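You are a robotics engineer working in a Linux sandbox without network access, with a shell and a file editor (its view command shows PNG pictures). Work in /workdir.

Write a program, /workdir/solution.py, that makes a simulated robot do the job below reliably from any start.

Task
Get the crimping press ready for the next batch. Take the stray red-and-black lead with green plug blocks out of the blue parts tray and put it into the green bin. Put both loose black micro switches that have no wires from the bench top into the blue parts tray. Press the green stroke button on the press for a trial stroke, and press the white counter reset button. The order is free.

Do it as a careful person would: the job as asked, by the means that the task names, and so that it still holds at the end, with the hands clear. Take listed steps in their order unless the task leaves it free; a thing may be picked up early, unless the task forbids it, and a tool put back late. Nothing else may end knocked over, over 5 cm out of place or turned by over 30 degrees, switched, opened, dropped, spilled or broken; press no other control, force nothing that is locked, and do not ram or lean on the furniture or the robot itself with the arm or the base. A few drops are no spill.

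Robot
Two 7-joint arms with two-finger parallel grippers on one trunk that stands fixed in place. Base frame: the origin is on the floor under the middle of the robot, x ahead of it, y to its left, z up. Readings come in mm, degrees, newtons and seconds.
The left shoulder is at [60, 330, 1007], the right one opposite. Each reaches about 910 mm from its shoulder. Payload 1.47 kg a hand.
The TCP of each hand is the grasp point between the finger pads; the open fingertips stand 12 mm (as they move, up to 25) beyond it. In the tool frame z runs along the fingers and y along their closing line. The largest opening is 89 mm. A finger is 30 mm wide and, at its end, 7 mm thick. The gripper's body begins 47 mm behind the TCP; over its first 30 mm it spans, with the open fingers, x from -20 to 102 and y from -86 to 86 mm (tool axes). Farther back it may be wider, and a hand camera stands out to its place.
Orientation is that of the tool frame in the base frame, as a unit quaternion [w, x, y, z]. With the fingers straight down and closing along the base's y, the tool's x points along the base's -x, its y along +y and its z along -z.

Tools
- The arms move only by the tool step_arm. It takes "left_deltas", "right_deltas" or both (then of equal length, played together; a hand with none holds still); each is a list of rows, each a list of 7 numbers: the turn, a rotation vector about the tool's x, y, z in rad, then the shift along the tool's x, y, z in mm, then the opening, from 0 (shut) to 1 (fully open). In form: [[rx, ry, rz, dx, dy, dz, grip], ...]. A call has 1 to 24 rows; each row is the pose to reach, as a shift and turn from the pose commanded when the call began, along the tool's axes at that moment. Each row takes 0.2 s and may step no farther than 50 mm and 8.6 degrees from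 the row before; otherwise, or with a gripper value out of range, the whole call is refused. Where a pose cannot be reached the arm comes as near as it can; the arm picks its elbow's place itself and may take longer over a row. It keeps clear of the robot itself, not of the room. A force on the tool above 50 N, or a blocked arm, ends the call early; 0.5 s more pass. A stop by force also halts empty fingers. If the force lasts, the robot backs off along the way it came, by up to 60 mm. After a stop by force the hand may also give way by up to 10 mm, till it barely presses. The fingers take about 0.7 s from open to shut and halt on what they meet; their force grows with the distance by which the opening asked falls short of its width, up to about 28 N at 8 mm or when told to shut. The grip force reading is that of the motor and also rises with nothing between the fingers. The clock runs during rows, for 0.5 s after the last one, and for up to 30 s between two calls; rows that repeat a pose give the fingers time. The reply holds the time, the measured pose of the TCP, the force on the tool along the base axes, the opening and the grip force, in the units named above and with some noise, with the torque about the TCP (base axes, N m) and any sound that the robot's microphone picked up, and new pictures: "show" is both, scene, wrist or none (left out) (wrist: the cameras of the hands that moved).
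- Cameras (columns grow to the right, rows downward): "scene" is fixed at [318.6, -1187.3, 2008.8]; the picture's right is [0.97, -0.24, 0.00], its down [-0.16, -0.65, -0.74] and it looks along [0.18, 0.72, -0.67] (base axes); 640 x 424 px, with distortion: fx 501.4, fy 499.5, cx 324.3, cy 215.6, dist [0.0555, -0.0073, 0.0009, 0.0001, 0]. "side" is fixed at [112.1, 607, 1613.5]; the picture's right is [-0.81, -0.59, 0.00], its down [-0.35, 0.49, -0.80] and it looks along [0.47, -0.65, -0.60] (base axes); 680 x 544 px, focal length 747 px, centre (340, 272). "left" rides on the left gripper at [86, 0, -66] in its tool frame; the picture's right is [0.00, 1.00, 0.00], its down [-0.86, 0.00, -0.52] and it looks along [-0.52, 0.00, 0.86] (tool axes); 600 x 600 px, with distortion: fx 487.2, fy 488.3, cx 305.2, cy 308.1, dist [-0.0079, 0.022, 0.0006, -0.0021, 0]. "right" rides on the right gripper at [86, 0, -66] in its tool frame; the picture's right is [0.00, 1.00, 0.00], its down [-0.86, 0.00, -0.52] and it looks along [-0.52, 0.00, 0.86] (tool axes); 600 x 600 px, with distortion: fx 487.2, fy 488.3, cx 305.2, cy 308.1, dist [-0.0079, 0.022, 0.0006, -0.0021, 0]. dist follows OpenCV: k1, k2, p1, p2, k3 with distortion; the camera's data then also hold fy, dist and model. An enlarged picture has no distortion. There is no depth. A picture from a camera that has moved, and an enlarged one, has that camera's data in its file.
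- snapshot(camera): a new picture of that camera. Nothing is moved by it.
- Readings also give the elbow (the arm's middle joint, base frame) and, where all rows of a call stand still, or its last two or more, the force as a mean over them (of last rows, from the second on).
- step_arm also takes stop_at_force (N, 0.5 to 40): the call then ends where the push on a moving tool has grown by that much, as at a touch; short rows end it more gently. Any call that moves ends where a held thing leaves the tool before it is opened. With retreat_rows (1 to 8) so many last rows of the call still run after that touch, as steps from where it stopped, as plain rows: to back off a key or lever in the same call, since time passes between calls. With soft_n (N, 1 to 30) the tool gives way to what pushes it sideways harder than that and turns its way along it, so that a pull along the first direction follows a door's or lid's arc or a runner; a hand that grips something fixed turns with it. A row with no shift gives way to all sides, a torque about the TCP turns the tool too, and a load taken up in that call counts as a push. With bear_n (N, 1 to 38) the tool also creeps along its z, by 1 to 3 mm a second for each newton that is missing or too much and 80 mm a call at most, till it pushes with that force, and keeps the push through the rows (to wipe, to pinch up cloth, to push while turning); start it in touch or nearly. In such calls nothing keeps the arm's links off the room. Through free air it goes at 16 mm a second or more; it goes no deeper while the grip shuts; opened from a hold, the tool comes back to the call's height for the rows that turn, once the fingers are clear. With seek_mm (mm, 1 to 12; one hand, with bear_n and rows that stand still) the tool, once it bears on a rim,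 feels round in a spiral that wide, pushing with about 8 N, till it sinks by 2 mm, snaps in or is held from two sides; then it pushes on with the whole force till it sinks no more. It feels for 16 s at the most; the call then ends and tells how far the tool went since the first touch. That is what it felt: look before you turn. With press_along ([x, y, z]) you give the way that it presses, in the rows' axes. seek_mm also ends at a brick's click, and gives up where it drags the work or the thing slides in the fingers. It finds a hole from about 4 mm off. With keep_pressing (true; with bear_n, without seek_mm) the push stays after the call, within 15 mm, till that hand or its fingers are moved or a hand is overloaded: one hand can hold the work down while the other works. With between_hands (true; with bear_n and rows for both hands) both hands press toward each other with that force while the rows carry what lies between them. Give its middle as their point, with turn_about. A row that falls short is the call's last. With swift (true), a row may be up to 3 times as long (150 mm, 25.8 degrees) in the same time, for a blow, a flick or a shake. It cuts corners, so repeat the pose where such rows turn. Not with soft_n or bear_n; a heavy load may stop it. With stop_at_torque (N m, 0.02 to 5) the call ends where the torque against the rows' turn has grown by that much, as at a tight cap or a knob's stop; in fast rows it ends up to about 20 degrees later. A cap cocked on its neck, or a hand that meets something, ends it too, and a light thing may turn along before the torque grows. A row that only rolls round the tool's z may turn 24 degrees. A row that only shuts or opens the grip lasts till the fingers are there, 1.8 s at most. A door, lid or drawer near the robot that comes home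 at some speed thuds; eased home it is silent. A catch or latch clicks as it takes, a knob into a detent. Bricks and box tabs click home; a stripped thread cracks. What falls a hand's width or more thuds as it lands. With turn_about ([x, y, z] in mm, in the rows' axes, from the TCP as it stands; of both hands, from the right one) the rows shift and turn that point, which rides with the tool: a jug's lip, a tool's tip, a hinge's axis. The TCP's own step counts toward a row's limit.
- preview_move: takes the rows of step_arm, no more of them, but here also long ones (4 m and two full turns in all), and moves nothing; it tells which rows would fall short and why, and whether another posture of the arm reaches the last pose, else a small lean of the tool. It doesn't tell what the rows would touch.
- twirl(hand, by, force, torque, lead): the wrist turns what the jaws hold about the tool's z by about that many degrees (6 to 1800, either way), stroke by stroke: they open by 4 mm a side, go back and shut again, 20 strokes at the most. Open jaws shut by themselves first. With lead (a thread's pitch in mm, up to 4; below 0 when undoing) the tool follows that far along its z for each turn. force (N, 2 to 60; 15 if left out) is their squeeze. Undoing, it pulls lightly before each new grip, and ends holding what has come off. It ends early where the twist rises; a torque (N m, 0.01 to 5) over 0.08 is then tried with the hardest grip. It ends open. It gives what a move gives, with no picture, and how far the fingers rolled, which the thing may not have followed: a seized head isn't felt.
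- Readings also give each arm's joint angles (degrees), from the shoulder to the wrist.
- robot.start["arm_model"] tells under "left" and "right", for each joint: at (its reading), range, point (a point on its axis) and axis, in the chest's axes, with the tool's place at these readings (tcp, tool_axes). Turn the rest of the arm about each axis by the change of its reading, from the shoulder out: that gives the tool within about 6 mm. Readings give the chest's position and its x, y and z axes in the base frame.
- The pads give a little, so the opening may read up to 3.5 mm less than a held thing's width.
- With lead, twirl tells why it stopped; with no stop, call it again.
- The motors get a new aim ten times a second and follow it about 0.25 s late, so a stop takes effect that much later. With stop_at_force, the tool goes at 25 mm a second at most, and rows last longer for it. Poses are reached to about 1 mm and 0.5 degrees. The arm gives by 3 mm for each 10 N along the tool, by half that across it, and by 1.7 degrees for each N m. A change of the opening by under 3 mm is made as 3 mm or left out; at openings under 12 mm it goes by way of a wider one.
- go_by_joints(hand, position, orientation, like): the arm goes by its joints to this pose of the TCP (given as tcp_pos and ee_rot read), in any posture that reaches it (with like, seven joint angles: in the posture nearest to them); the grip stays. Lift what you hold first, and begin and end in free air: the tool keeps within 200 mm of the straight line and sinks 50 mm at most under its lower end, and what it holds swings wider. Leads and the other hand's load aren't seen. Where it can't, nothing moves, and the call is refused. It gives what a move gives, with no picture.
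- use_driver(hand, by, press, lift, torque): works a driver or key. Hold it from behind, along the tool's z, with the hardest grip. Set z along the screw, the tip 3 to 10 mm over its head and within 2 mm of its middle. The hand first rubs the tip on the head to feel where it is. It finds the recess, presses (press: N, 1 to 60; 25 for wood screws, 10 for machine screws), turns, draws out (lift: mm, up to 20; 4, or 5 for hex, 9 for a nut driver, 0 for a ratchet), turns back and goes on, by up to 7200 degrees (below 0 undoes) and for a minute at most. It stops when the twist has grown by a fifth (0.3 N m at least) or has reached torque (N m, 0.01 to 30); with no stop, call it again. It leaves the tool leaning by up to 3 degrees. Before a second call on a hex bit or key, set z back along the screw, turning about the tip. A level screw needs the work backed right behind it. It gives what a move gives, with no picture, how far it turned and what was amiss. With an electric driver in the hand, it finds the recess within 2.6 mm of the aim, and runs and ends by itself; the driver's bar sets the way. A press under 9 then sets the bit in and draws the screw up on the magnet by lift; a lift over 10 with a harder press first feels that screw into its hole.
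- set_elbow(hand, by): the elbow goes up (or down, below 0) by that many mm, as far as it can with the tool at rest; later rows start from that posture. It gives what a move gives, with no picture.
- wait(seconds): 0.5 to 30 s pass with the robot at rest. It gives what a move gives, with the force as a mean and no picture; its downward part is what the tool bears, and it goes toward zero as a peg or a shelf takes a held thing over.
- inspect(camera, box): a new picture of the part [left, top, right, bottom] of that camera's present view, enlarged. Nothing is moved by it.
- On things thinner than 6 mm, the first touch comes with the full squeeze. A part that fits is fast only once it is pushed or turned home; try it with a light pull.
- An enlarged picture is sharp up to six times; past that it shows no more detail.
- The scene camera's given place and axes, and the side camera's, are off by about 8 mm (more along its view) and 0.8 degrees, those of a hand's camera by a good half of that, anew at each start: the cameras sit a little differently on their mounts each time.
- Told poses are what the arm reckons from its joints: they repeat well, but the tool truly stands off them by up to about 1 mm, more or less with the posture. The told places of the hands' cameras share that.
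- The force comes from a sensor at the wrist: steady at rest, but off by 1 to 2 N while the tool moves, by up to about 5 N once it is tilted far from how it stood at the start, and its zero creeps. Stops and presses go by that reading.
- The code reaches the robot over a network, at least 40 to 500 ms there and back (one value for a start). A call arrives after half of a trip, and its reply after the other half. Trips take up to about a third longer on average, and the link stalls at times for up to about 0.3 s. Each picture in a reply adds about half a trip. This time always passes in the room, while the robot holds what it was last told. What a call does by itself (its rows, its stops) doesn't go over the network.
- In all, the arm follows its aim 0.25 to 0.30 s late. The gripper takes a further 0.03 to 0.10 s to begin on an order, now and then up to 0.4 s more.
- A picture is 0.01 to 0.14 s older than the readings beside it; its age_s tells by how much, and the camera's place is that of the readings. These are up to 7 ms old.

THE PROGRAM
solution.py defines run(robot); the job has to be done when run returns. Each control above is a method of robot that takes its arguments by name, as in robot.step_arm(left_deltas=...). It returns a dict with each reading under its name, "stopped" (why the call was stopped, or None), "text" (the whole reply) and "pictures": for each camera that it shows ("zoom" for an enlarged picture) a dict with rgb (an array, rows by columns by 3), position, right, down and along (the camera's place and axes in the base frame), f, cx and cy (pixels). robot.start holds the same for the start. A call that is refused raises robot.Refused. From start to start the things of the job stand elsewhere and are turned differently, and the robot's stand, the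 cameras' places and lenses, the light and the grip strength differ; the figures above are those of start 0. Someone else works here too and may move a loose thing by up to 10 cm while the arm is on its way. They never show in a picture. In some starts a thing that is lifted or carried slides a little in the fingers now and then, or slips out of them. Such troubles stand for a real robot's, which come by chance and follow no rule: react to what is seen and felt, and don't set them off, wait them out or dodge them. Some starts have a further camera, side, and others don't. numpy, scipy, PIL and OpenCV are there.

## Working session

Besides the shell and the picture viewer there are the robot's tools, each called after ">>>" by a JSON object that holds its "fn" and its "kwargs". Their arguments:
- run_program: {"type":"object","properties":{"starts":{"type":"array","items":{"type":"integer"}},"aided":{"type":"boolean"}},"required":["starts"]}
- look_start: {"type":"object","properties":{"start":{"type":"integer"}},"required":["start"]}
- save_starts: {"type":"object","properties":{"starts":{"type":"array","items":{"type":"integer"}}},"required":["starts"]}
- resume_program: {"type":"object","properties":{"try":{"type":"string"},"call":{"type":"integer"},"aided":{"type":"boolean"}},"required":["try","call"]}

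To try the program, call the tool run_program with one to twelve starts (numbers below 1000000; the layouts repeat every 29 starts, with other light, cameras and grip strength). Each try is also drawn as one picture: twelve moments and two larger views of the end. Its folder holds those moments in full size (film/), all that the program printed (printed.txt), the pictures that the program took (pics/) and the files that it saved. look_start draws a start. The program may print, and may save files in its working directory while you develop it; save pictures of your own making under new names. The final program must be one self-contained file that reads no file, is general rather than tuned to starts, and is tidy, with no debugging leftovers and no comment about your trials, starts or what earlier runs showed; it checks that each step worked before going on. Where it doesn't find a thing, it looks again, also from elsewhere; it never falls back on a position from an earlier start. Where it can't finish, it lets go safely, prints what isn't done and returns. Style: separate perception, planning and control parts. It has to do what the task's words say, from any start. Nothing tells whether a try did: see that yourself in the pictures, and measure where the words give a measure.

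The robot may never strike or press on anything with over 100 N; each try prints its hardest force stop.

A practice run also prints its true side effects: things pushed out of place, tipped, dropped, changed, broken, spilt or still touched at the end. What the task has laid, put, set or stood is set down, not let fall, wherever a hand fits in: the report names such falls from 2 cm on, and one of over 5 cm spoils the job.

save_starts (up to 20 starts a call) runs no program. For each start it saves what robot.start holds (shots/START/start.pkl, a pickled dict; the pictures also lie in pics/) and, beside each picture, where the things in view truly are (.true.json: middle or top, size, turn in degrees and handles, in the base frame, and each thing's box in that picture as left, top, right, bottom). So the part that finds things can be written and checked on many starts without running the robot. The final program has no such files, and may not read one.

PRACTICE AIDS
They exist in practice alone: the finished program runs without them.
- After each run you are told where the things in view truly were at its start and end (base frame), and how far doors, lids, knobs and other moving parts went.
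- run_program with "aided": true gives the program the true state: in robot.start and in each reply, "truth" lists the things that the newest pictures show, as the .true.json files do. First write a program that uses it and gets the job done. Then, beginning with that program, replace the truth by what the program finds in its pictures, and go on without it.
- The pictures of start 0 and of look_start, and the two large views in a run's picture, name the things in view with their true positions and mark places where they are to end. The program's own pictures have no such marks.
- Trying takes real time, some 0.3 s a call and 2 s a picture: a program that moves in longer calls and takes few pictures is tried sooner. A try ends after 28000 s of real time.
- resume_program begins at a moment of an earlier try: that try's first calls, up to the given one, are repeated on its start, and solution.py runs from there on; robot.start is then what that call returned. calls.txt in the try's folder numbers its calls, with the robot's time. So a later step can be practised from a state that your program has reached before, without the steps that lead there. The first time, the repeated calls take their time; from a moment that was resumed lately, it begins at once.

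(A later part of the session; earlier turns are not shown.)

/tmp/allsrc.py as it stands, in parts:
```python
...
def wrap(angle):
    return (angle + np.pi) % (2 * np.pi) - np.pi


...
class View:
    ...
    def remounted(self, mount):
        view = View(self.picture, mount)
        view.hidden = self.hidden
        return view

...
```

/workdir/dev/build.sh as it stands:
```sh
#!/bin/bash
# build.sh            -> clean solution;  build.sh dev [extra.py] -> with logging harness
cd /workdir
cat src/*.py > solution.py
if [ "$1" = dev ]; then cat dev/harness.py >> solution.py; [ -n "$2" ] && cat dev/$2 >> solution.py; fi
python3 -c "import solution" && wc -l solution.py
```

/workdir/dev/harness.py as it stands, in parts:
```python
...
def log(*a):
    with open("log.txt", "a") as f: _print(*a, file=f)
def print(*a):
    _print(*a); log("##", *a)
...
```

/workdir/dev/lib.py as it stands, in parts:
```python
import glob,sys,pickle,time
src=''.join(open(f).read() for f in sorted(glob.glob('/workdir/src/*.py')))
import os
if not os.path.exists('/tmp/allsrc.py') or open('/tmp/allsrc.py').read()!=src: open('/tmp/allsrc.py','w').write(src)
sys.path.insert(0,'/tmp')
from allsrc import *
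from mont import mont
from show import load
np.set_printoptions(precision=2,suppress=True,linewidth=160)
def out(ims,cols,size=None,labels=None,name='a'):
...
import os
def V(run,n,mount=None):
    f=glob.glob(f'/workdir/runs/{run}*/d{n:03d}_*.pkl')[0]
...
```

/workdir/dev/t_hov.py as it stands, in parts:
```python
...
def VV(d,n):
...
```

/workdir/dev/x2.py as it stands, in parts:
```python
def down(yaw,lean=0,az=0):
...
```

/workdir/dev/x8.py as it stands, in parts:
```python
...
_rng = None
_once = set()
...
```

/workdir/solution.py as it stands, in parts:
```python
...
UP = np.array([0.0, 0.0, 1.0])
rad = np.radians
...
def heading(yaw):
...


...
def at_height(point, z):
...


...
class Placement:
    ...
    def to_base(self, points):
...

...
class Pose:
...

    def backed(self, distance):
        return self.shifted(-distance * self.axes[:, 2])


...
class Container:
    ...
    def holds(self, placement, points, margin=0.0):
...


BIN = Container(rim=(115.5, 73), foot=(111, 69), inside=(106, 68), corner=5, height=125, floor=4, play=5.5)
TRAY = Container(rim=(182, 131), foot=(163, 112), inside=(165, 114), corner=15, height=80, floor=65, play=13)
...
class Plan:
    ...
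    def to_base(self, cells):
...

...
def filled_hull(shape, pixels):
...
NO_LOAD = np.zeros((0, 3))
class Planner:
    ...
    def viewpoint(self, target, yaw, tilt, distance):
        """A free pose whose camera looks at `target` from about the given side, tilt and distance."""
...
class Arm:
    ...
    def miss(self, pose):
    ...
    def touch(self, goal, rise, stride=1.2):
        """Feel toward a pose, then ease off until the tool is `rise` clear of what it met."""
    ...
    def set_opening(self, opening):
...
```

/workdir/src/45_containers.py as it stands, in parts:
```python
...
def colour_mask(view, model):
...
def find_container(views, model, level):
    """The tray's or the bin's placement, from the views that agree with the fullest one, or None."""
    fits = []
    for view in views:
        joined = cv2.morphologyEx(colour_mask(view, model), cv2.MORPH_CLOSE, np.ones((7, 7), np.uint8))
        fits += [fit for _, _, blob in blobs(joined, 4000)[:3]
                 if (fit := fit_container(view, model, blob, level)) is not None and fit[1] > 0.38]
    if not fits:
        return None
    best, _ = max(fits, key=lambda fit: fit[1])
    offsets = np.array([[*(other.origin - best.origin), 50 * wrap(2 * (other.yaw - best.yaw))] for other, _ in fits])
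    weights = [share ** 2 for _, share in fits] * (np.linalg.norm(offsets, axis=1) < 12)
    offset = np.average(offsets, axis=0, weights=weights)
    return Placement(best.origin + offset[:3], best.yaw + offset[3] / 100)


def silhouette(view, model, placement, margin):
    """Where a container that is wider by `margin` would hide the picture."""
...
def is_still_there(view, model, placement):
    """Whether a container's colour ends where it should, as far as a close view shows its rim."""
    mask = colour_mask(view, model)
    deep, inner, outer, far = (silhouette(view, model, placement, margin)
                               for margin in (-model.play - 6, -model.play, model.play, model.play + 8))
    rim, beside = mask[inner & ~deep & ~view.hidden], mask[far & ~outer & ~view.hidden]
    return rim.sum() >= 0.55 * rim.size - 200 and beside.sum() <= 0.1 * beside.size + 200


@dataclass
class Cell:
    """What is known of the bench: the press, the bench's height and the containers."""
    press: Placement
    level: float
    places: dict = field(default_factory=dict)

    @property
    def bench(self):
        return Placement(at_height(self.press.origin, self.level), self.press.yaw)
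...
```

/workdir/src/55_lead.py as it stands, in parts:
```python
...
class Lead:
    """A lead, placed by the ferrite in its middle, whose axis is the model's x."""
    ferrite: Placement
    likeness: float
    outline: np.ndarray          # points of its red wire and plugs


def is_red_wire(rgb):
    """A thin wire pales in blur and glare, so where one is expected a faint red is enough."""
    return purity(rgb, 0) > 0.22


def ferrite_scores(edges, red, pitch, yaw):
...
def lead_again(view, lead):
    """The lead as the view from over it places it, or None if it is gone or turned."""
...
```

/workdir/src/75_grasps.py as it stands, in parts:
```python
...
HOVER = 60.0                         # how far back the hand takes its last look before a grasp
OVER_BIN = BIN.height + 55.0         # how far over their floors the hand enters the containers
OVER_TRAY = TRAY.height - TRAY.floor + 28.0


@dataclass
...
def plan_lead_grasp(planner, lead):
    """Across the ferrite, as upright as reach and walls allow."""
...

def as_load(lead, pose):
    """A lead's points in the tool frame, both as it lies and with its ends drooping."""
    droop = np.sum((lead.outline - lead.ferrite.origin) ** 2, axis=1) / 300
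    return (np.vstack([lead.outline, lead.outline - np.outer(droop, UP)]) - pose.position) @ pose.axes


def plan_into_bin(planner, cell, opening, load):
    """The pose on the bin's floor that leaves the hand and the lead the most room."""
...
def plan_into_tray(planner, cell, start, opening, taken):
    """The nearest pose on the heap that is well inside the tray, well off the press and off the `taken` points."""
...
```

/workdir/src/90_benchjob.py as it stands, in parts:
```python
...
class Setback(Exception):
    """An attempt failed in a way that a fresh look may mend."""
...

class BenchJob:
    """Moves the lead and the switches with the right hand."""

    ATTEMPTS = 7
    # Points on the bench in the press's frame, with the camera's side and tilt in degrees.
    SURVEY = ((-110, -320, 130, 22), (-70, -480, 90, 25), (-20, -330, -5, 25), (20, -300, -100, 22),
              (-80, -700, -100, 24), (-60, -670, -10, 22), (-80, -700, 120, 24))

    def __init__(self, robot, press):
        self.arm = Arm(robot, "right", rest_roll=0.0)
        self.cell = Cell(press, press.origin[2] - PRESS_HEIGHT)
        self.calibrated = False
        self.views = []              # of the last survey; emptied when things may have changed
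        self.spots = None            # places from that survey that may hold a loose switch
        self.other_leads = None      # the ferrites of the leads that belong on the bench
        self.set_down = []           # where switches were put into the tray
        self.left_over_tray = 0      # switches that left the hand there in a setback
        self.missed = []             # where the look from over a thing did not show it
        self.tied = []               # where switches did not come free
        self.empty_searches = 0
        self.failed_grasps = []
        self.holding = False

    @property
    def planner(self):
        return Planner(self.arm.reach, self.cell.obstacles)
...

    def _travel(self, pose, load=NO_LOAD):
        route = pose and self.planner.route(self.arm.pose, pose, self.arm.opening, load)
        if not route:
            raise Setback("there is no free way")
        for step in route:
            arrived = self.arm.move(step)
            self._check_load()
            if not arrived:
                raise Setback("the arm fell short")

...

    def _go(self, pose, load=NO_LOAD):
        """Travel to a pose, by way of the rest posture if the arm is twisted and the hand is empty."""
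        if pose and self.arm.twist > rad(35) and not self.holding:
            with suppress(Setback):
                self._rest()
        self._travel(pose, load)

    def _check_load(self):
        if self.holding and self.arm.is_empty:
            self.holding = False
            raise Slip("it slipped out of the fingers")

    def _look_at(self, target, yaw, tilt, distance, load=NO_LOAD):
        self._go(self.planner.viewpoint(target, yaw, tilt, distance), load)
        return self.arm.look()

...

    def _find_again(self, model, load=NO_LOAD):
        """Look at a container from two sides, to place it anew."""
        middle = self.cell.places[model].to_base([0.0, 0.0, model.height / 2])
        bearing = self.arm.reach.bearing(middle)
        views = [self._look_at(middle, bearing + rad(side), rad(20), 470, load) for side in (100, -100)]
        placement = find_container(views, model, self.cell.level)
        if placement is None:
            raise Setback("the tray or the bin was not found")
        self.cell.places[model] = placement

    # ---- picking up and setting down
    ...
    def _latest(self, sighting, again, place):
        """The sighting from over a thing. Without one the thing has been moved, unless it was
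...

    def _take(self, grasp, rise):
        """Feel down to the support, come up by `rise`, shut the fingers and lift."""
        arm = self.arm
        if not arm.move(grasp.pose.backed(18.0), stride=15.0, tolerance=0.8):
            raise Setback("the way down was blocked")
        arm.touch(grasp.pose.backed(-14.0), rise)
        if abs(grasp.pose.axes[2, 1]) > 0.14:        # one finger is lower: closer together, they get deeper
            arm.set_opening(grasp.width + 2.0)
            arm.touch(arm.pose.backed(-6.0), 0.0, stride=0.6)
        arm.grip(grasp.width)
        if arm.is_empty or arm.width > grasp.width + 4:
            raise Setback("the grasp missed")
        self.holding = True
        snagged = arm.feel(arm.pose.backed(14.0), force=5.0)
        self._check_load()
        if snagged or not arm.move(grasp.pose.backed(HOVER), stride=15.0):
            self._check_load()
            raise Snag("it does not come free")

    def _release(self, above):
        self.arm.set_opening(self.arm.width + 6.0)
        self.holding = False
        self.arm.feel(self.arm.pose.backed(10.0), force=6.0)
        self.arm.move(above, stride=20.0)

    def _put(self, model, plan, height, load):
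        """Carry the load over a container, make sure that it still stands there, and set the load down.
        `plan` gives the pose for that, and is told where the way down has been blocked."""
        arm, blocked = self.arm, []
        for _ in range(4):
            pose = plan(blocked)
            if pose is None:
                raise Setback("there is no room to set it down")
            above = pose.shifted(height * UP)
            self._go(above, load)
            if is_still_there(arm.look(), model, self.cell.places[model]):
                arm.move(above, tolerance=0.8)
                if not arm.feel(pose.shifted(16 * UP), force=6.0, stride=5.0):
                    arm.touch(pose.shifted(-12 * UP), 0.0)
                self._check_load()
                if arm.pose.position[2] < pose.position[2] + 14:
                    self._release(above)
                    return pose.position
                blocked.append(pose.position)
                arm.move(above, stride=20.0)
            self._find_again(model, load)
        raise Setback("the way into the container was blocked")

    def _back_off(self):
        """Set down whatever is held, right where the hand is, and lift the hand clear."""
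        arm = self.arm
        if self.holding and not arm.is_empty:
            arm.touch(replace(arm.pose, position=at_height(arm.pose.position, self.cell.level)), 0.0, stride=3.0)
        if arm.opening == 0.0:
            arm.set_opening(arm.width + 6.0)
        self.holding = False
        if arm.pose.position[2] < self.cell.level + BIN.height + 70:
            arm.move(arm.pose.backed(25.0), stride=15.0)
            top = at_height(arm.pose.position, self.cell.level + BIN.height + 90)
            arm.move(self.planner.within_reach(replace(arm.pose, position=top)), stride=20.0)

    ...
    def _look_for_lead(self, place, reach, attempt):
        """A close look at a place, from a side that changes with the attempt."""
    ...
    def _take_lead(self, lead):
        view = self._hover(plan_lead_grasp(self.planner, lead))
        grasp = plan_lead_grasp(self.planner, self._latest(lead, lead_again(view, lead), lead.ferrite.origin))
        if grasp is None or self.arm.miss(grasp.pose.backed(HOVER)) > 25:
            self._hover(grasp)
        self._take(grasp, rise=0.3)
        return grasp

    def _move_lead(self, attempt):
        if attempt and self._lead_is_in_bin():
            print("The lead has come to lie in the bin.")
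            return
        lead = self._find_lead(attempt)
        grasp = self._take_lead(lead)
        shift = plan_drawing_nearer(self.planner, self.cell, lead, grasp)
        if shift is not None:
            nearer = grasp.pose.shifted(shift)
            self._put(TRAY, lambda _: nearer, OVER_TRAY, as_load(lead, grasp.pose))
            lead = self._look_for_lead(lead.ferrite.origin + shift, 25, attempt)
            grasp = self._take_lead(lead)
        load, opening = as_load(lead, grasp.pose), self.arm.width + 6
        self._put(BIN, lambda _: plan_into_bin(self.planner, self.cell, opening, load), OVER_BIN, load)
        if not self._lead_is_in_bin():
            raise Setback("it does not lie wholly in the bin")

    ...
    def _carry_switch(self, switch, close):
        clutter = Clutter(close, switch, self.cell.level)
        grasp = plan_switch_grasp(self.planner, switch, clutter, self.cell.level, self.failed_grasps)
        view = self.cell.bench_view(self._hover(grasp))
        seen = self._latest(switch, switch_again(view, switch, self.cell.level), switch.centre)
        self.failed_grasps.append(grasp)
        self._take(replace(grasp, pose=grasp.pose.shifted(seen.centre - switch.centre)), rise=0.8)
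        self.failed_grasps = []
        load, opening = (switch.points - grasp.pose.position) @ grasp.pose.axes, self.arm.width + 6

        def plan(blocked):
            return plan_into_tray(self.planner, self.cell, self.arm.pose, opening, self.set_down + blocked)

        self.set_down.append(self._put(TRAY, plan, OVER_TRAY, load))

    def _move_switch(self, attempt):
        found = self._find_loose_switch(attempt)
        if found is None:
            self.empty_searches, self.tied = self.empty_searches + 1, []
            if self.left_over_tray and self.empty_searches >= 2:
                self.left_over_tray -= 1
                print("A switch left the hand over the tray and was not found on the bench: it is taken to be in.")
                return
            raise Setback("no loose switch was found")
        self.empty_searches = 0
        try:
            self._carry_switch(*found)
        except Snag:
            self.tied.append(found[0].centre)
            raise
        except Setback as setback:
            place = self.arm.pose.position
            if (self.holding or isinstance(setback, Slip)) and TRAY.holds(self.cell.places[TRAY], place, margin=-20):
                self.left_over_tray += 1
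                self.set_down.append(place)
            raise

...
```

```bash
cd /workdir && python3 - <<'E'
def sub(f,a,b):
    s=open(f).read(); assert s.count(a)==1,(f,a,s.count(a)); open(f,'w').write(s.replace(a,b))
f='src/45_containers.py'
sub(f,'''    mask = colour_mask(view, model)
    deep, inner, outer, far = (silhouette(view, model, placement, margin)
                               for margin in (-model.play - 6, -model.play, model.play, model.play + 8))
    rim, beside = mask[inner & ~deep & ~view.hidden], mask[far & ~outer & ~view.hidden]
    return rim.sum() >= 0.55 * rim.size - 200 and beside.sum() <= 0.1 * beside.size + 200
''','''    deep, inner, outer, far = (silhouette(view, model, placement, margin)
                               for margin in (-model.play - 6, -model.play, model.play, model.play + 8))
    own = colour_mask(view, model) * far
    if not own.any():
        return False
    bare_rim = inner & ~deep & ~view.hidden & (filled_hull(own.shape, cv2.findNonZero(own)) == 0)
    return bare_rim.sum() < 1500 and own[~outer].sum() < 500
''')
sub(f,'''    """The tray's or the bin's placement, from the views that agree with the fullest one, or None."""
    fits = []
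    for view in views:
        joined = cv2.morphologyEx(colour_mask(view, model), cv2.MORPH_CLOSE, np.ones((7, 7), np.uint8))
''','''    """The tray's or the bin's placement, from the views that agree with the fullest one, or None.
    Narrow gaps in its colour are bridged, and then wide ones, as a held lead cuts them."""
    fits = []
    for view, gap in product(views, (7, 25)):
        joined = cv2.morphologyEx(colour_mask(view, model), cv2.MORPH_CLOSE, np.ones((gap, gap), np.uint8))
''')

f='src/90_benchjob.py'
sub(f,'''class BenchJob:
''','''@dataclass
class Load:
    """What the hand holds: its points in the tool frame, and the pose at which it was taken."""
    points: np.ndarray
    taken_at: Pose


class BenchJob:
''')
sub(f,"        self.holding = False\n\n    @property\n    def planner","        self.load = None\n\n    @property\n    def planner")
sub(f,'''    def _travel(self, pose, load=NO_LOAD):
        route = pose and self.planner.route(self.arm.pose, pose, self.arm.opening, load)
''','''    def _travel(self, pose):
        load = self.load.points if self.load else NO_LOAD
        route = pose and self.planner.route(self.arm.pose, pose, self.arm.opening, load)
''')
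sub(f,"def _go(self, pose, load=NO_LOAD):","def _go(self, pose):")
sub(f,"rad(35) and not self.holding:","rad(35) and not self.load:")
sub(f,"        self._travel(pose, load)\n","        self._travel(pose)\n")
sub(f,'''        if self.holding and self.arm.is_empty:
            self.holding = False
''','''        if self.load and self.arm.is_empty:
            self.load = None
''')
sub(f,'''distance, load=NO_LOAD):
        self._go(self.planner.viewpoint(target, yaw, tilt, distance), load)''','''distance):
        self._go(self.planner.viewpoint(target, yaw, tilt, distance))''')
sub(f,'''    def _find_again(self, model, load=NO_LOAD):
        """Look at a container from two sides, to place it anew."""
        middle = self.cell.places[model].to_base([0.0, 0.0, model.height / 2])
        bearing = self.arm.reach.bearing(middle)
        views = [self._look_at(middle, bearing + rad(side), rad(20), 470, load) for side in (100, -100)]
        placement = find_container(views, model, self.cell.level)
        if placement is None:
            raise Setback("the tray or the bin was not found")
        self.cell.places[model] = placement
''','''    def _find_again(self, model):
        """Look past the load at a container, from one side after another. How far it has moved."""
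        known = self.cell.places[model]
        middle = known.to_base([0.0, 0.0, model.height / 2])
        roll = self.arm.reach.roll(self.arm.pose)
        for side in sorted(rad([100, 30, -30, -100]), key=lambda side: abs(side - roll)):
            yaw = self.arm.reach.bearing(middle) + side
            view = self._look_at(middle - 45 * heading(yaw), yaw, rad(20), 470)
            placement = find_container([view], model, self.cell.level)
            if placement is not None:
                self.cell.places[model] = placement
                return np.linalg.norm(placement.origin - known.origin)
        raise Setback("the tray or the bin was not found")
''')
sub(f,'''    def _take(self, grasp, rise):
        """Feel down to the support, come up by `rise`, shut the fingers and lift."""''','''    def _take(self, grasp, points, rise):
        """Feel down to the support, come up by `rise`, shut the fingers on the thing with these points, and lift."""''')
sub(f,'''        self.holding = True
''','''        self.load = Load((points - grasp.pose.position) @ grasp.pose.axes, arm.pose)
''')
sub(f,'''        self.arm.set_opening(self.arm.width + 6.0)
        self.holding = False
''','''        self.arm.set_opening(self.arm.width + 6.0)
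        self.load = None
''')
sub(f,"def _put(self, model, plan, height, load):","def _put(self, model, plan, height):")
sub(f,"        arm, blocked = self.arm, []\n","        arm, blocked, confirmed = self.arm, [], False\n")
sub(f,'''            self._go(above, load)
            if is_still_there(''','''            self._go(above)
            if confirmed or is_still_there(''')
sub(f,"            self._find_again(model, load)\n","            confirmed = self._find_again(model) < model.play\n")
sub(f,'''    def _back_off(self):
        """Set down whatever is held, right where the hand is, and lift the hand clear."""
        arm = self.arm
        if self.holding and not arm.is_empty:
            arm.touch(replace(arm.pose, position=at_height(arm.pose.position, self.cell.level)), 0.0, stride=3.0)
        if arm.opening == 0.0:
            arm.set_opening(arm.width + 6.0)
        self.holding = False
''','''    def _is_over_tray(self, margin):
        return TRAY.holds(self.cell.places[TRAY], self.arm.pose.position, margin)

    def _lower_load(self):
        """Over the heap in the tray, straight down. From elsewhere back to where it was taken, if there is a way."""
        arm, source = self.arm, self.load.taken_at
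        with suppress(Setback):
            if arm.miss(source) > HOVER + 10 and not self._is_over_tray(HEAP_MARGIN):
                self._travel(source.backed(HOVER))
        below = replace(arm.pose, position=at_height(arm.pose.position, self.cell.level))
        if not arm.is_empty:
            arm.touch(source.backed(-14.0) if arm.miss(source) <= HOVER + 10 else below, 0.0, stride=3.0)

    def _back_off(self):
        """Set down whatever is held, and lift the hand clear."""
        arm = self.arm
        if self.load:
            self._lower_load()
        if arm.opening == 0.0:
            arm.set_opening(arm.width + 6.0)
        self.load = None
''')
sub(f,'''        grasp = plan_lead_grasp(self.planner, self._latest(lead, lead_again(view, lead), lead.ferrite.origin))
''','''        lead = replace(lead, ferrite=self._latest(lead, lead_again(view, lead), lead.ferrite.origin).ferrite)
        grasp = plan_lead_grasp(self.planner, lead)
''')
sub(f,"self._take(grasp, rise=0.3)","self._take(grasp, lead.hanging, rise=0.3)")
sub(f,"OVER_TRAY, as_load(lead, grasp.pose))","OVER_TRAY)")
sub(f,'''            lead = self._look_for_lead(lead.ferrite.origin + shift, 25, attempt)
            grasp = self._take_lead(lead)
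        load, opening = as_load(lead, grasp.pose), self.arm.width + 6
        self._put(BIN, lambda _: plan_into_bin(self.planner, self.cell, opening, load), OVER_BIN, load)
''','''            self._take_lead(self._look_for_lead(lead.ferrite.origin + shift, 25, attempt))
        self._put(BIN, lambda _: plan_into_bin(self.planner, self.cell, self.arm.width + 6, self.load.points), OVER_BIN)
''')
sub(f,'''seen.centre - switch.centre)), rise=0.8)
        self.failed_grasps = []
        load, opening = (switch.points - grasp.pose.position) @ grasp.pose.axes, self.arm.width + 6

        def plan(blocked):
            return plan_into_tray(self.planner, self.cell, self.arm.pose, opening, self.set_down + blocked)

        self.set_down.append(self._put(TRAY, plan, OVER_TRAY, load))
''','''seen.centre - switch.centre)), seen.points, rise=0.8)
        self.failed_grasps = []

        def plan(blocked):
            return plan_into_tray(self.planner, self.cell, self.arm.pose, self.arm.width + 6, self.set_down + blocked)

        self.set_down.append(self._put(TRAY, plan, OVER_TRAY))
''')
sub(f,'''            place = self.arm.pose.position
            if (self.holding or isinstance(setback, Slip)) and TRAY.holds(self.cell.places[TRAY], place, margin=-20):
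                self.left_over_tray += 1
                self.set_down.append(place)
''','''            if self.load and self._is_over_tray(HEAP_MARGIN) or isinstance(setback, Slip) and self._is_over_tray(-20):
                self.left_over_tray += 1
                self.set_down.append(self.arm.pose.position)
''')
f='src/75_grasps.py'
sub(f,'''def as_load(lead, pose):
    """A lead's points in the tool frame, both as it lies and with its ends drooping."""
    droop = np.sum((lead.outline - lead.ferrite.origin) ** 2, axis=1) / 300
    return (np.vstack([lead.outline, lead.outline - np.outer(droop, UP)]) - pose.position) @ pose.axes


''','')
sub(f,'''OVER_TRAY = TRAY.height - TRAY.floor + 28.0
''','''OVER_TRAY = TRAY.height - TRAY.floor + 28.0
HEAP_MARGIN = 55.0                   # from the tray's rim to where the heap bears what is set on it
''')
sub('src/55_lead.py','''    outline: np.ndarray          # points of its red wire and plugs
''','''    outline: np.ndarray          # points of its red wire and plugs

    @property
    def hanging(self):
        """Its points, both as it lies and with its ends drooping."""
        droop = np.sum((self.outline - self.ferrite.origin) ** 2, axis=1) / 300
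        return np.vstack([self.outline, self.outline - np.outer(droop, UP)])
''')
E
grep -n "holding\|as_load" src/*.py dev/x[4568].py dev/harness.py; dev/build.sh; awk 'length>120{print FILENAME": "FNR}' src/*.py; python3 -m pyflakes solution.py 2>&1 | head; cat dev/x4.py dev/x5.py
```

```text
1855 solution.py
python3.13: No module named pyflakes
# practice only: let go of the lead on the way, to test the recovery; skips buttons and switches
def run(robot):
    key = int(abs(robot.start["right_tcp_pos"][0] * 10 + robot.start["left_tcp_pos"][1] * 10))
    press = PressJob(robot); press.find_panel(); press.park()
    bench = BenchJob(robot, press.panel.press)
    put0, state = bench._put, {"n": 0}
    def put(model, plan, height, load):
        if state["n"] == 0:
            state["n"] = 1
            arm, goal = bench.arm, plan([]).shifted(height * UP)
            route = [arm.pose] + bench.planner.route(arm.pose, goal, arm.opening, load)
            path = [p for a, b in zip(route, route[1:]) for p in arm.reach.between(a, b, 4)]
            which, margin = CASES[key % len(CASES)]
            m = TRAY if which == "tray" else BIN
            inside = [bool(m.holds(bench.cell.places[m], p.position, margin)) for p in path]
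            k = inside.index(m is BIN)
            print("drop", which, margin, path[k].position)
            bench._go(path[k], load)
            arm.set_opening(40); arm.set_opening(0); bench._check_load()
        return put0(model, plan, height, load)
    bench._put = put
    try: bench.move_lead()
    except Unfinished as e: print("Not done", e)
    bench.park()
CASES = [("tray", 0), ("tray", -35), ("bin", -12), ("bin", -25), ("bin", -5), ("bin", -45)]
# practice only: let go of the first switch on the way, to test the recovery; skips buttons and lead
def run(robot):
    key = int(abs(robot.start["right_tcp_pos"][0] * 10 + robot.start["left_tcp_pos"][1] * 10))
    press = PressJob(robot); press.find_panel(); press.park()
    bench = BenchJob(robot, press.panel.press)
    put0, state = bench._put, {"n": 0}
    def put(model, plan, height, load):
        if state["n"] == 0:
            state["n"] = 1
            arm, goal = bench.arm, plan([]).shifted(height * UP)
            route = [arm.pose] + bench.planner.route(arm.pose, goal, arm.opening, load)
            path = [p for a, b in zip(route, route[1:]) for p in arm.reach.between(a, b, 2)]
            margin = CASES[key % len(CASES)]
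            inside = [bool(TRAY.holds(bench.cell.places[TRAY], p.position, margin)) and p.position[2] > goal.position[2] - 8 for p in path]
            k = inside.index(True)
            print("drop", margin, path[k].position)
            bench._go(path[k], load)
            arm.set_opening(40); arm.set_opening(0); bench._check_load()
        return put0(model, plan, height, load)
    bench._put = put
    for _ in range(2):
        try: bench.move_switch()
        except Unfinished as e: print("Not done", e)
    bench.park()
CASES = [6, 30, -3, -12, -22, 0]
```

```bash
cd /workdir
cd dev && cat > t_surv.py <<'E'
import os
os.environ['OMP_NUM_THREADS']=os.environ['OPENBLAS_NUM_THREADS']='1'
from t_hov import *
def one(d):
    cals=sorted(glob.glob(d+'/d*_cal.pkl'))
    if not cals: return None
    n=int(os.path.basename(cals[0])[1:4]); cal=pickle.load(open(cals[0],'rb'))
    fs=[f for f in sorted(glob.glob(d+'/d*_look_right.pkl')) if int(os.path.basename(f)[1:4])<n]
    views=[VV(d,int(os.path.basename(f)[1:4])).remounted(cal['mount']) for f in fs]
    o=[d[-12:]]
    for m,k in ((TRAY,'tray'),(BIN,'bin')):
        t=time.time(); p=find_container(views,m,cal['level'])
        o.append('None' if p is None else f"{np.linalg.norm(p.origin-cal['places'][k][0]):.1f} {np.degrees(wrap(2*(p.yaw-cal['places'][k][1]))/2):.1f} ({time.time()-t:.1f}s)")
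    return ' | '.join(o)
if __name__=='__main__':
    import multiprocessing as mp
    D=sorted(sum([glob.glob(f'/workdir/runs/{r}*') for r in sys.argv[1:]],[]))
    with mp.get_context('spawn').Pool(2) as P: print('\n'.join(filter(None,P.map(one,D))))
E
python3 t_surv.py 007 008 009 010 011 012 017
```

```text
s/007_start1 | 0.3 -0.1 (0.6s) | 0.1 0.0 (0.8s)
/007_start11 | 0.0 0.0 (0.9s) | 0.1 -0.0 (0.8s)
/007_start14 | 0.1 -0.0 (1.1s) | 0.2 -0.0 (1.3s)
/007_start16 | 0.0 -0.0 (0.9s) | 0.0 -0.0 (0.9s)
s/007_start2 | 0.1 0.0 (1.0s) | 0.0 -0.0 (1.3s)
/007_start20 | 0.1 -0.0 (1.0s) | 0.0 -0.0 (0.9s)
/007_start21 | 0.1 -0.1 (0.9s) | 0.1 0.0 (0.9s)
/007_start22 | 0.2 -0.1 (0.9s) | 0.0 0.0 (1.0s)
/007_start27 | 0.1 -0.0 (1.0s) | 0.0 0.0 (0.9s)
s/007_start4 | 0.6 -0.1 (1.0s) | 0.1 -0.1 (1.1s)
s/007_start7 | 0.5 -0.0 (1.0s) | 0.0 0.0 (0.9s)
s/007_start8 | 0.2 -0.1 (0.9s) | 0.0 0.0 (0.9s)
/008_start11 | 0.0 0.0 (1.1s) | 0.1 -0.0 (0.9s)
/008_start20 | 0.0 0.0 (1.1s) | 0.2 0.0 (0.9s)
/008_start27 | 0.0 -0.0 (1.0s) | 0.3 0.1 (1.0s)
/008_start61 | 0.3 -0.1 (1.0s) | 0.0 -0.0 (1.0s)
/008_start67 | 0.4 -0.1 (1.3s) | 0.0 0.0 (1.1s)
/008_start68 | 0.2 -0.1 (0.7s) | 0.1 -0.0 (0.7s)
/008_start70 | 0.3 -0.1 (0.7s) | 0.2 -0.0 (0.8s)
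/008_start71 | 0.4 -0.1 (1.0s) | 0.1 0.0 (0.8s)
/008_start73 | 0.1 -0.0 (1.4s) | 0.0 0.0 (1.6s)
/008_start75 | 0.3 -0.1 (1.2s) | 0.0 -0.0 (1.2s)
/008_start76 | 0.4 -0.1 (1.2s) | 0.1 -0.0 (1.3s)
s/008_start8 | 0.0 0.0 (1.2s) | 0.0 -0.0 (0.7s)
/009_start17 | 0.5 -0.0 (1.2s) | 0.0 -0.0 (1.0s)
/009_start19 | 0.0 -0.0 (1.2s) | 0.4 0.1 (1.1s)
/009_start23 | 0.0 0.0 (1.1s) | 0.0 -0.0 (0.9s)
/009_start25 | 0.0 0.0 (1.2s) | 0.0 -0.0 (1.0s)
/009_start28 | 0.0 -0.0 (1.2s) | 0.4 -0.0 (1.4s)
s/009_start3 | 0.2 -0.1 (1.0s) | 0.3 -0.0 (1.0s)
s/009_start6 | 0.0 -0.0 (0.9s) | 0.1 0.0 (0.9s)
s/009_start9 | 0.1 -0.0 (1.1s) | 0.0 0.0 (1.2s)
/010_start10 | 0.0 -0.0 (1.0s) | 0.1 -0.1 (0.9s)
/010_start13 | 0.4 -0.0 (0.8s) | 0.0 0.0 (0.8s)
/010_start15 | 0.2 -0.1 (0.7s) | 0.0 0.0 (0.9s)
/010_start18 | 0.2 -0.1 (0.8s) | 0.0 -0.0 (0.9s)
/010_start19 | 0.0 -0.0 (1.0s) | 0.0 -0.0 (0.8s)
s/010_start3 | 0.3 -0.1 (0.7s) | 0.2 -0.1 (0.9s)
/011_start10 | 0.0 -0.0 (0.7s) | 0.0 0.0 (0.9s)
/011_start12 | 0.0 -0.0 (1.0s) | 0.0 -0.0 (0.9s)
/011_start13 | 0.1 -0.0 (0.9s) | 0.0 -0.0 (1.0s)
/011_start15 | 0.3 -0.0 (1.2s) | 0.0 0.0 (1.5s)
/011_start18 | 0.2 -0.1 (1.0s) | 0.0 0.0 (1.2s)
s/011_start3 | 0.4 -0.1 (1.1s) | 0.2 -0.1 (1.0s)
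012_start119 | 0.1 -0.1 (1.0s) | 0.1 -0.1 (1.0s)
012_start121 | 0.1 0.0 (1.2s) | 0.2 -0.0 (1.0s)
012_start122 | 0.3 -0.1 (1.1s) | 0.0 -0.0 (1.1s)
012_start125 | 0.1 0.0 (1.0s) | 0.0 0.0 (1.2s)
012_start128 | 0.1 0.0 (0.8s) | 0.0 -0.0 (0.7s)
012_start129 | 0.4 -0.1 (0.9s) | 0.0 -0.0 (0.8s)
012_start132 | 0.4 0.0 (0.9s) | 0.0 -0.0 (0.7s)
012_start135 | 0.3 -0.0 (0.9s) | 0.0 0.0 (0.9s)
012_start139 | 0.0 0.0 (0.8s) | 0.2 0.0 (0.7s)
012_start140 | 0.0 -0.1 (0.7s) | 0.1 -0.0 (0.8s)
012_start141 | 0.0 0.0 (1.0s) | 0.1 -0.1 (0.8s)
017_start152 | 0.0 -0.0 (1.0s) | 0.0 0.0 (1.0s)
017_start153 | 0.0 -0.0 (1.0s) | 0.0 0.0 (0.7s)
/017_start37 | 0.0 -0.0 (0.8s) | 0.0 0.0 (0.7s)
s/017_start8 | 0.0 0.0 (0.8s) | 0.1 0.0 (0.7s)
```

```bash
cd /workdir && cat >> dev/x8.py <<'E'
_fa0 = BenchJob._find_again
def _fa(self, model):
    r = _fa0(self, model); log("> find_again", r)
    if ("fail", model) not in _once and _rng.uniform() < 0.4:
        _once.add(("fail", model)); raise Setback("FORCED failure")
    _once.add(("fail", model))
    return r
BenchJob._find_again = _fa
E
dev/build.sh dev x8.py
```

```text
1952 solution.py
```

>>> {"fn": "run_program", "kwargs": {"starts": [3,6,24,9,13,17], "aided": true}}

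```text
start 3: the program ran to its end; ended at 783 s after 345 calls; force stops 0; side effects: spare micro switch was let fall 4 cm into its place; picture: runs/019_start3/film.png
truly, at the start (base frame, mm): ferrite of the front lead middle [724.0, -19.0, 822.0], turned -69.0 degrees; parts bin middle [513.0, -557.0, 812.0], turned -162.0 degrees; spare micro switch middle [602.0, -340.0, 753.0], turned -93.0 degrees; parts tray middle [754.0, 11.0, 790.0], turned -78.0 degrees; spare micro switch middle [552.0, -335.0, 753.0], turned 147.0 degrees; stroke button middle [610.0, 248.0, 1128.0], slid to -0.0 (shut 0.0, open 4.0); counter reset button middle [610.0, 298.0, 1128.0], slid to -0.0 (shut 0.0, open 4.0); press power switch middle [606.0, 349.0, 1128.0], turned to 90.0 degrees (shut 0.0, open 90.0); terminal reel middle [569.0, 350.0, 1500.0], turned to 0.0 degrees (shut -190.0, open 360.0); press ram middle [619.0, 287.0, 944.0], slid to 0.0 (shut 0.0, open 30.0)
truly, at the end (base frame, mm): ferrite of the front lead middle [509.0, -546.0, 761.0], turned 108.0 degrees; parts bin middle [513.0, -557.0, 812.0], turned -162.0 degrees; spare micro switch middle [842.0, -79.0, 818.0], turned 98.0 degrees; parts tray middle [754.0, 11.0, 790.0], turned -78.0 degrees; spare micro switch middle [720.0, -70.0, 818.0], turned 105.0 degrees; stroke button middle [610.0, 248.0, 1128.0], slid to -0.0 (shut 0.0, open 4.0); counter reset button middle [610.0, 298.0, 1128.0], slid to -0.0 (shut 0.0, open 4.0); press power switch middle [606.0, 349.0, 1128.0], turned to 90.0 degrees (shut 0.0, open 90.0); terminal reel middle [569.0, 350.0, 1500.0], turned to 0.0 degrees (shut -190.0, open 360.0); plug block middle [424.0, -487.0, 761.0], turned 130.0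 degrees; plug block middle [443.0, -494.0, 758.0], turned 156.0 degrees; press ram middle [619.0, 287.0, 944.0], slid to 0.0 (shut 0.0, open 30.0)
truly, parts that move: stroke button slides from 0 (shut) to 4 (open) mm: -0 at the start, -0 to -0 on the way, -0 at the end; counter reset button slides from 0 (shut) to 4 (open) mm: -0 at the start, -0 to -0 on the way, -0 at the end; press power switch turns from 0 (shut) to 90 (open) degrees: 90 at the start, 90 to 90 on the way, 90 at the end; terminal reel turns from -190 (shut) to 360 (open) degrees: 0 at the start, 0 to 0 on the way, 0 at the end; press ram slides from 0 (shut) to 30 (open) mm: 0 at the start, 0 to 0 on the way, 0 at the end; sixteenth switch lever turns from 0 (shut) to 16 (open) degrees: -0 at the start, -0 to -0 on the way, -0 at the end; ninth switch lever turns from 0 (shut) to 16 (open) degrees: -0 at the start, -0 to -0 on the way, -0 at the end; seventh switch lever turns from 0 (shut) to 16 (open) degrees: -0 at the start, -0 to -0 on the way, -0 at the end
FALSIFIED lead [-12.8   2.6   0. ]
FALSIFIED bin [-17.2  34.2   0. ]
FALSIFIED switch [-29.3  19.1   0. ]
switch: it has moved
FALSIFIED tray [ 21.2 -16.2   0. ]
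switch: FORCED failure
switch: the arm fell short
switch: no loose switch was found
A switch left the hand over the tray and was not found on the bench: it is taken to be in.
A switch left the hand over the tray and was not found on the bench: it is taken to be in.

start 6: the program ran to its end; ended at 557 s after 220 calls; force stops 0; side effects: none; picture: runs/019_start6/film.png
truly, at the start (base frame, mm): ferrite of the front lead middle [674.0, -115.0, 822.0], turned -74.0 degrees; parts bin middle [484.0, -512.0, 812.0], turned 77.0 degrees; spare micro switch middle [388.0, -218.0, 753.0], turned 46.0 degrees; parts tray middle [705.0, -89.0, 790.0], turned -78.0 degrees; spare micro switch middle [370.0, -266.0, 753.0], turned 48.0 degrees; stroke button middle [560.0, 148.0, 1128.0], slid to -0.0 (shut 0.0, open 4.0); counter reset button middle [560.0, 198.0, 1128.0], slid to -0.0 (shut 0.0, open 4.0); press power switch middle [556.0, 249.0, 1128.0], turned to 90.0 degrees (shut 0.0, open 90.0); terminal reel middle [519.0, 250.0, 1500.0], turned to 0.0 degrees (shut -190.0, open 360.0); press ram middle [569.0, 187.0, 944.0], slid to 0.0 (shut 0.0, open 30.0)
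truly, at the end (base frame, mm): ferrite of the front lead middle [489.0, -514.0, 761.0], turned 157.0 degrees; parts bin middle [484.0, -512.0, 812.0], turned 77.0 degrees; spare micro switch middle [662.0, -175.0, 818.0], turned 46.0 degrees; parts tray middle [705.0, -89.0, 790.0], turned -78.0 degrees; spare micro switch middle [686.0, -95.0, 818.0], turned 54.0 degrees; stroke button middle [560.0, 148.0, 1128.0], slid to -0.0 (shut 0.0, open 4.0); counter reset button middle [560.0, 198.0, 1128.0], slid to -0.0 (shut 0.0, open 4.0); press power switch middle [556.0, 249.0, 1128.0], turned to 90.0 degrees (shut 0.0, open 90.0); terminal reel middle [519.0, 250.0, 1500.0], turned to 0.0 degrees (shut -190.0, open 360.0); tenth switch lever middle [406.0, -181.0, 753.0], turned to -0.0 degrees (shut 0.0, open 16.0); micro switch middle [468.0, -206.0, 753.0], turned -60.0 degrees; micro switch middle [406.0, -167.0, 755.0], turned -92.0 degrees; check sheet middle [646.0, 365.0, 951.0], turned -92.0 degrees; plug block middle [407.0, -528.0, 758.0], turned -155.0 degrees; red wire middle [446.0, -513.0, 758.0]; plug block middle [389.0, -540.0, 761.0], turned 180.0 degrees
truly, parts that move: stroke button slides from 0 (shut) to 4 (open) mm: -0 at the start, -0 to -0 on the way, -0 at the end; counter reset button slides from 0 (shut) to 4 (open) mm: -0 at the start, -0 to -0 on the way, -0 at the end; press power switch turns from 0 (shut) to 90 (open) degrees: 90 at the start, 90 to 90 on the way, 90 at the end; terminal reel turns from -190 (shut) to 360 (open) degrees: 0 at the start, 0 to 0 on the way, 0 at the end; press ram slides from 0 (shut) to 30 (open) mm: 0 at the start, 0 to 0 on the way, 0 at the end; ninth switch lever turns from 0 (shut) to 16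 (open) degrees: -0 at the start, -0 to -0 on the way, -0 at the end; fourteenth switch lever turns from 0 (shut) to 16 (open) degrees: -0 at the start, -0 to -0 on the way, -0 at the end; first switch lever turns from 0 (shut) to 16 (open) degrees: -0 at the start, -0 to -0 on the way, -0 at the end
FALSIFIED lead [ 37.2 -11.    0. ]
lead: it has moved
FALSIFIED bin [-69.6  -3.2   0. ]
FALSIFIED switch [ -3.7 -13.1   0. ]
switch: it has moved
FALSIFIED tray [10.9 46.   0. ]

start 24: the program ran to its end; ended at 527 s after 227 calls; force stops 0; side effects: none; picture: runs/019_start24/film.png
truly, at the start (base frame, mm): ferrite of the front lead middle [724.0, 31.0, 822.0], turned -69.0 degrees; parts bin middle [479.0, -336.0, 812.0], turned -164.0 degrees; spare micro switch middle [440.0, -163.0, 753.0], turned -62.0 degrees; parts tray middle [755.0, 61.0, 790.0], turned -78.0 degrees; spare micro switch middle [617.0, -296.0, 753.0], turned -131.0 degrees; stroke button middle [610.0, 298.0, 1128.0], slid to -0.0 (shut 0.0, open 4.0); counter reset button middle [610.0, 348.0, 1128.0], slid to -0.0 (shut 0.0, open 4.0); press power switch middle [606.0, 399.0, 1128.0], turned to 90.0 degrees (shut 0.0, open 90.0); terminal reel middle [569.0, 400.0, 1500.0], turned to 0.0 degrees (shut -190.0, open 360.0)
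truly, at the end (base frame, mm): ferrite of the front lead middle [477.0, -339.0, 761.0], turned 95.0 degrees; parts bin middle [479.0, -336.0, 813.0], turned -164.0 degrees; spare micro switch middle [703.0, 13.0, 818.0], turned -119.0 degrees; parts tray middle [755.0, 61.0, 790.0], turned -78.0 degrees; spare micro switch middle [714.0, -62.0, 818.0], turned -130.0 degrees; stroke button middle [610.0, 298.0, 1128.0], slid to -0.0 (shut 0.0, open 4.0); counter reset button middle [610.0, 348.0, 1128.0], slid to -0.0 (shut 0.0, open 4.0); press power switch middle [606.0, 399.0, 1128.0], turned to 90.0 degrees (shut 0.0, open 90.0); terminal reel middle [569.0, 400.0, 1500.0], turned to 0.0 degrees (shut -190.0, open 360.0); plug block middle [409.0, -262.0, 761.0], turned 116.0 degrees; plug block middle [427.0, -273.0, 758.0], turned 142.0 degrees; black wire middle [445.0, -299.0, 758.0]; red wire middle [458.0, -300.0, 758.0]; black wire middle [470.0, -378.0, 759.0]; red wire middle [475.0, -382.0, 758.0]; black wire end of the front lead middle [456.0, -411.0, 755.0], turned -107.0 degrees
truly, parts that move: stroke button slides from 0 (shut) to 4 (open) mm: -0 at the start, -0 to -0 on the way, -0 at the end; counter reset button slides from 0 (shut) to 4 (open) mm: -0 at the start, -0 to -0 on the way, -0 at the end; press power switch turns from 0 (shut) to 90 (open) degrees: 90 at the start, 90 to 90 on the way, 90 at the end; terminal reel turns from -190 (shut) to 360 (open) degrees: 0 at the start, 0 to 0 on the way, 0 at the end; press ram slides from 0 (shut) to 30 (open) mm: 0 at the start, 0 to 0 on the way, 0 at the end; sixteenth switch lever turns from 0 (shut) to 16 (open) degrees: -0 at the start, -0 to -0 on the way, -0 at the end; ninth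 switch lever turns from 0 (shut) to 16 (open) degrees: -0 at the start, -0 to -0 on the way, -0 at the end; seventh switch lever turns from 0 (shut) to 16 (open) degrees: -0 at the start, -0 to -0 on the way, -0 at the end
FALSIFIED lead [38.8 -5.8  0. ]
lead: it has moved
FALSIFIED bin [-60.8  59.3   0. ]
FALSIFIED switch [ 37.  -16.5   0. ]
switch: it has moved
FALSIFIED tray [-17.    4.6   0. ]

start 9: the program ran to its end; ended at 636 s after 307 calls; force stops 0; side effects: spare switch was dropped, not set down; spare micro switch was let fall 9 cm into its place; picture: runs/019_start9/film.png
truly, at the start (base frame, mm): ferrite of the front lead middle [668.0, -70.0, 822.0], turned -66.0 degrees; parts bin middle [446.0, -437.0, 812.0], turned -90.0 degrees; spare micro switch middle [370.0, -163.0, 753.0], turned -79.0 degrees; parts tray middle [704.0, -39.0, 790.0], turned -78.0 degrees; spare micro switch middle [409.0, -302.0, 753.0], turned 103.0 degrees; stroke button middle [560.0, 198.0, 1128.0], slid to -0.0 (shut 0.0, open 4.0); counter reset button middle [560.0, 248.0, 1128.0], slid to -0.0 (shut 0.0, open 4.0); terminal reel middle [519.0, 300.0, 1500.0], turned to 0.0 degrees (shut -190.0, open 360.0); press power switch middle [556.0, 299.0, 1128.0], turned to 90.0 degrees (shut 0.0, open 90.0)
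truly, at the end (base frame, mm): ferrite of the front lead middle [451.0, -437.0, 761.0], turned -11.0 degrees; parts bin middle [446.0, -437.0, 812.0], turned -90.0 degrees; spare micro switch middle [652.0, -83.0, 818.0], turned -80.0 degrees; parts tray middle [704.0, -39.0, 790.0], turned -78.0 degrees; stroke button middle [560.0, 198.0, 1128.0], slid to -0.0 (shut 0.0, open 4.0); counter reset button middle [560.0, 248.0, 1128.0], slid to -0.0 (shut 0.0, open 4.0); press power switch middle [556.0, 299.0, 1128.0], turned to 90.0 degrees (shut 0.0, open 90.0); terminal reel middle [519.0, 300.0, 1500.0], turned to 0.0 degrees (shut -190.0, open 360.0); black wire end of the front lead middle [387.0, -397.0, 755.0], turned 146.0 degrees; red wire end of the front lead middle [374.0, -416.0, 755.0], turned 178.0 degrees; black wire middle [415.0, -419.0, 759.0]; red wire middle [410.0, -424.0, 758.0]; black wire middle [498.0, -417.0, 758.0]; red wire middle [494.0, -430.0, 758.0]; press ram middle [569.0, 237.0, 944.0], slid to 0.0 (shut 0.0, open 30.0); check sheet middle [646.0, 415.0, 951.0], turned -92.0 degrees
truly, parts that move: stroke button slides from 0 (shut) to 4 (open) mm: -0 at the start, -0 to -0 on the way, -0 at the end; counter reset button slides from 0 (shut) to 4 (open) mm: -0 at the start, -0 to -0 on the way, -0 at the end; terminal reel turns from -190 (shut) to 360 (open) degrees: 0 at the start, 0 to 0 on the way, 0 at the end; press power switch turns from 0 (shut) to 90 (open) degrees: 90 at the start, 90 to 90 on the way, 90 at the end; press ram slides from 0 (shut) to 30 (open) mm: 0 at the start, 0 to 0 on the way, 0 at the end; ninth switch lever turns from 0 (shut) to 16 (open) degrees: -0 at the start, -0 to -0 on the way, -0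 at the end; seventh switch lever turns from 0 (shut) to 16 (open) degrees: -0 at the start, -0 to -0 on the way, -0 at the end; eighth switch lever turns from 0 (shut) to 16 (open) degrees: -0 at the start, -0 to -0 on the way, -0 at the end
FALSIFIED lead [-6.6 16.6  0. ]
FALSIFIED bin [-33.8  43.4   0. ]
FALSIFIED switch [ 9.3 37.9  0. ]
switch: it has moved
FALSIFIED tray [ 24.5 -19.3   0. ]
switch: it slipped out of the fingers
switch: no loose switch was found
A switch left the hand over the tray and was not found on the bench: it is taken to be in.

start 13: the program ran to its end; ended at 702 s after 293 calls; force stops 0; side effects: none; picture: runs/019_start13/film.png
truly, at the start (base frame, mm): ferrite of the front lead middle [769.0, -120.0, 822.0], turned -70.0 degrees; parts bin middle [604.0, -660.0, 812.0], turned 8.0 degrees; spare micro switch middle [548.0, -469.0, 753.0], turned 167.0 degrees; parts tray middle [803.0, -91.0, 790.0], turned -78.0 degrees; spare micro switch middle [556.0, -396.0, 753.0], turned 65.0 degrees; stroke button middle [660.0, 148.0, 1128.0], slid to -0.0 (shut 0.0, open 4.0); counter reset button middle [660.0, 198.0, 1128.0], slid to -0.0 (shut 0.0, open 4.0); press power switch middle [656.0, 249.0, 1128.0], turned to 90.0 degrees (shut 0.0, open 90.0); terminal reel middle [619.0, 250.0, 1500.0], turned to 0.0 degrees (shut -190.0, open 360.0); press ram middle [669.0, 187.0, 944.0], slid to 0.0 (shut 0.0, open 30.0)
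truly, at the end (base frame, mm): ferrite of the front lead middle [602.0, -648.0, 761.0], turned -94.0 degrees; parts bin middle [604.0, -660.0, 812.0], turned 8.0 degrees; spare micro switch middle [769.0, -213.0, 818.0], turned 168.0 degrees; parts tray middle [803.0, -91.0, 790.0], turned -78.0 degrees; spare micro switch middle [752.0, -142.0, 818.0], turned 67.0 degrees; stroke button middle [660.0, 148.0, 1128.0], slid to -0.0 (shut 0.0, open 4.0); counter reset button middle [660.0, 198.0, 1128.0], slid to -0.0 (shut 0.0, open 4.0); press power switch middle [656.0, 249.0, 1128.0], turned to 90.0 degrees (shut 0.0, open 90.0)
truly, parts that move: stroke button slides from 0 (shut) to 4 (open) mm: -0 at the start, -0 to -0 on the way, -0 at the end; counter reset button slides from 0 (shut) to 4 (open) mm: -0 at the start, -0 to -0 on the way, -0 at the end; press power switch turns from 0 (shut) to 90 (open) degrees: 90 at the start, 90 to 90 on the way, 90 at the end; terminal reel turns from -190 (shut) to 360 (open) degrees: 0 at the start, 0 to 0 on the way, 0 at the end; press ram slides from 0 (shut) to 30 (open) mm: 0 at the start, 0 to 0 on the way, 0 at the end; ninth switch lever turns from 0 (shut) to 16 (open) degrees: -0 at the start, -0 to -0 on the way, -0 at the end; seventh switch lever turns from 0 (shut) to 16 (open) degrees: -0 at the start, -0 to -0 on the way, -0 at the end; fourteenth switch lever turns from 0 (shut) to 16 (open) degrees: -0 at the start, -0 to -0 on the way, -0 at the end
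FALSIFIED lead [ 23.3 -27.8   0. ]
lead: it has moved
FALSIFIED bin [60.8  0.3  0. ]
lead: FORCED failure
FALSIFIED switch [3.3 9.8 0. ]
switch: it has moved
FALSIFIED tray [-43.1 -10.9   0. ]
switch: FORCED failure

start 17: the program ran to its end; ended at 485 s after 178 calls; force stops 0; side effects: none; picture: runs/019_start17/film.png
truly, at the start (base frame, mm): ferrite of the front lead middle [778.0, -64.0, 822.0], turned -76.0 degrees; parts bin middle [573.0, -563.0, 812.0], turned -169.0 degrees; spare micro switch middle [624.0, -276.0, 753.0], turned -106.0 degrees; parts tray middle [804.0, -39.0, 790.0], turned -79.0 degrees; spare micro switch middle [705.0, -294.0, 753.0], turned 31.0 degrees; stroke button middle [660.0, 198.0, 1128.0], slid to -0.0 (shut 0.0, open 4.0); counter reset button middle [660.0, 248.0, 1128.0], slid to -0.0 (shut 0.0, open 4.0); press power switch middle [656.0, 299.0, 1128.0], turned to 90.0 degrees (shut 0.0, open 90.0); terminal reel middle [619.0, 300.0, 1500.0], turned to 0.0 degrees (shut -190.0, open 360.0); press ram middle [669.0, 237.0, 944.0], slid to 0.0 (shut 0.0, open 30.0)
truly, at the end (base frame, mm): ferrite of the front lead middle [570.0, -548.0, 761.0], turned 101.0 degrees; parts bin middle [573.0, -563.0, 812.0], turned -169.0 degrees; spare micro switch middle [762.0, -77.0, 818.0], turned -103.0 degrees; parts tray middle [804.0, -39.0, 790.0], turned -79.0 degrees; spare micro switch middle [776.0, -145.0, 818.0], turned 33.0 degrees; stroke button middle [660.0, 198.0, 1128.0], slid to -0.0 (shut 0.0, open 4.0); counter reset button middle [660.0, 248.0, 1128.0], slid to -0.0 (shut 0.0, open 4.0); press power switch middle [656.0, 299.0, 1128.0], turned to 90.0 degrees (shut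 0.0, open 90.0); plug block middle [493.0, -479.0, 761.0], turned 123.0 degrees
truly, parts that move: stroke button slides from 0 (shut) to 4 (open) mm: -0 at the start, -0 to -0 on the way, -0 at the end; counter reset button slides from 0 (shut) to 4 (open) mm: -0 at the start, -0 to -0 on the way, -0 at the end; press power switch turns from 0 (shut) to 90 (open) degrees: 90 at the start, 90 to 90 on the way, 90 at the end; terminal reel turns from -190 (shut) to 360 (open) degrees: 0 at the start, 0 to 0 on the way, 0 at the end; press ram slides from 0 (shut) to 30 (open) mm: 0 at the start, 0 to 0 on the way, 0 at the end; ninth switch lever turns from 0 (shut) to 16 (open) degrees: -0 at the start, -0 to -0 on the way, -0 at the end; seventh switch lever turns from 0 (shut) to 16 (open) degrees: -0 at the start, -0 to -0 on the way, -0 at the end; fourteenth switch lever turns from 0 (shut) to 16 (open) degrees: -0 at the start, -0 to -0 on the way, -0 at the end
FALSIFIED lead [-20.8  15.5   0. ]
FALSIFIED bin [ 79.2 -24.    0. ]
FALSIFIED switch [-13.7  29.5   0. ]
switch: it has moved
FALSIFIED tray [15.2  6.4  0. ]
```

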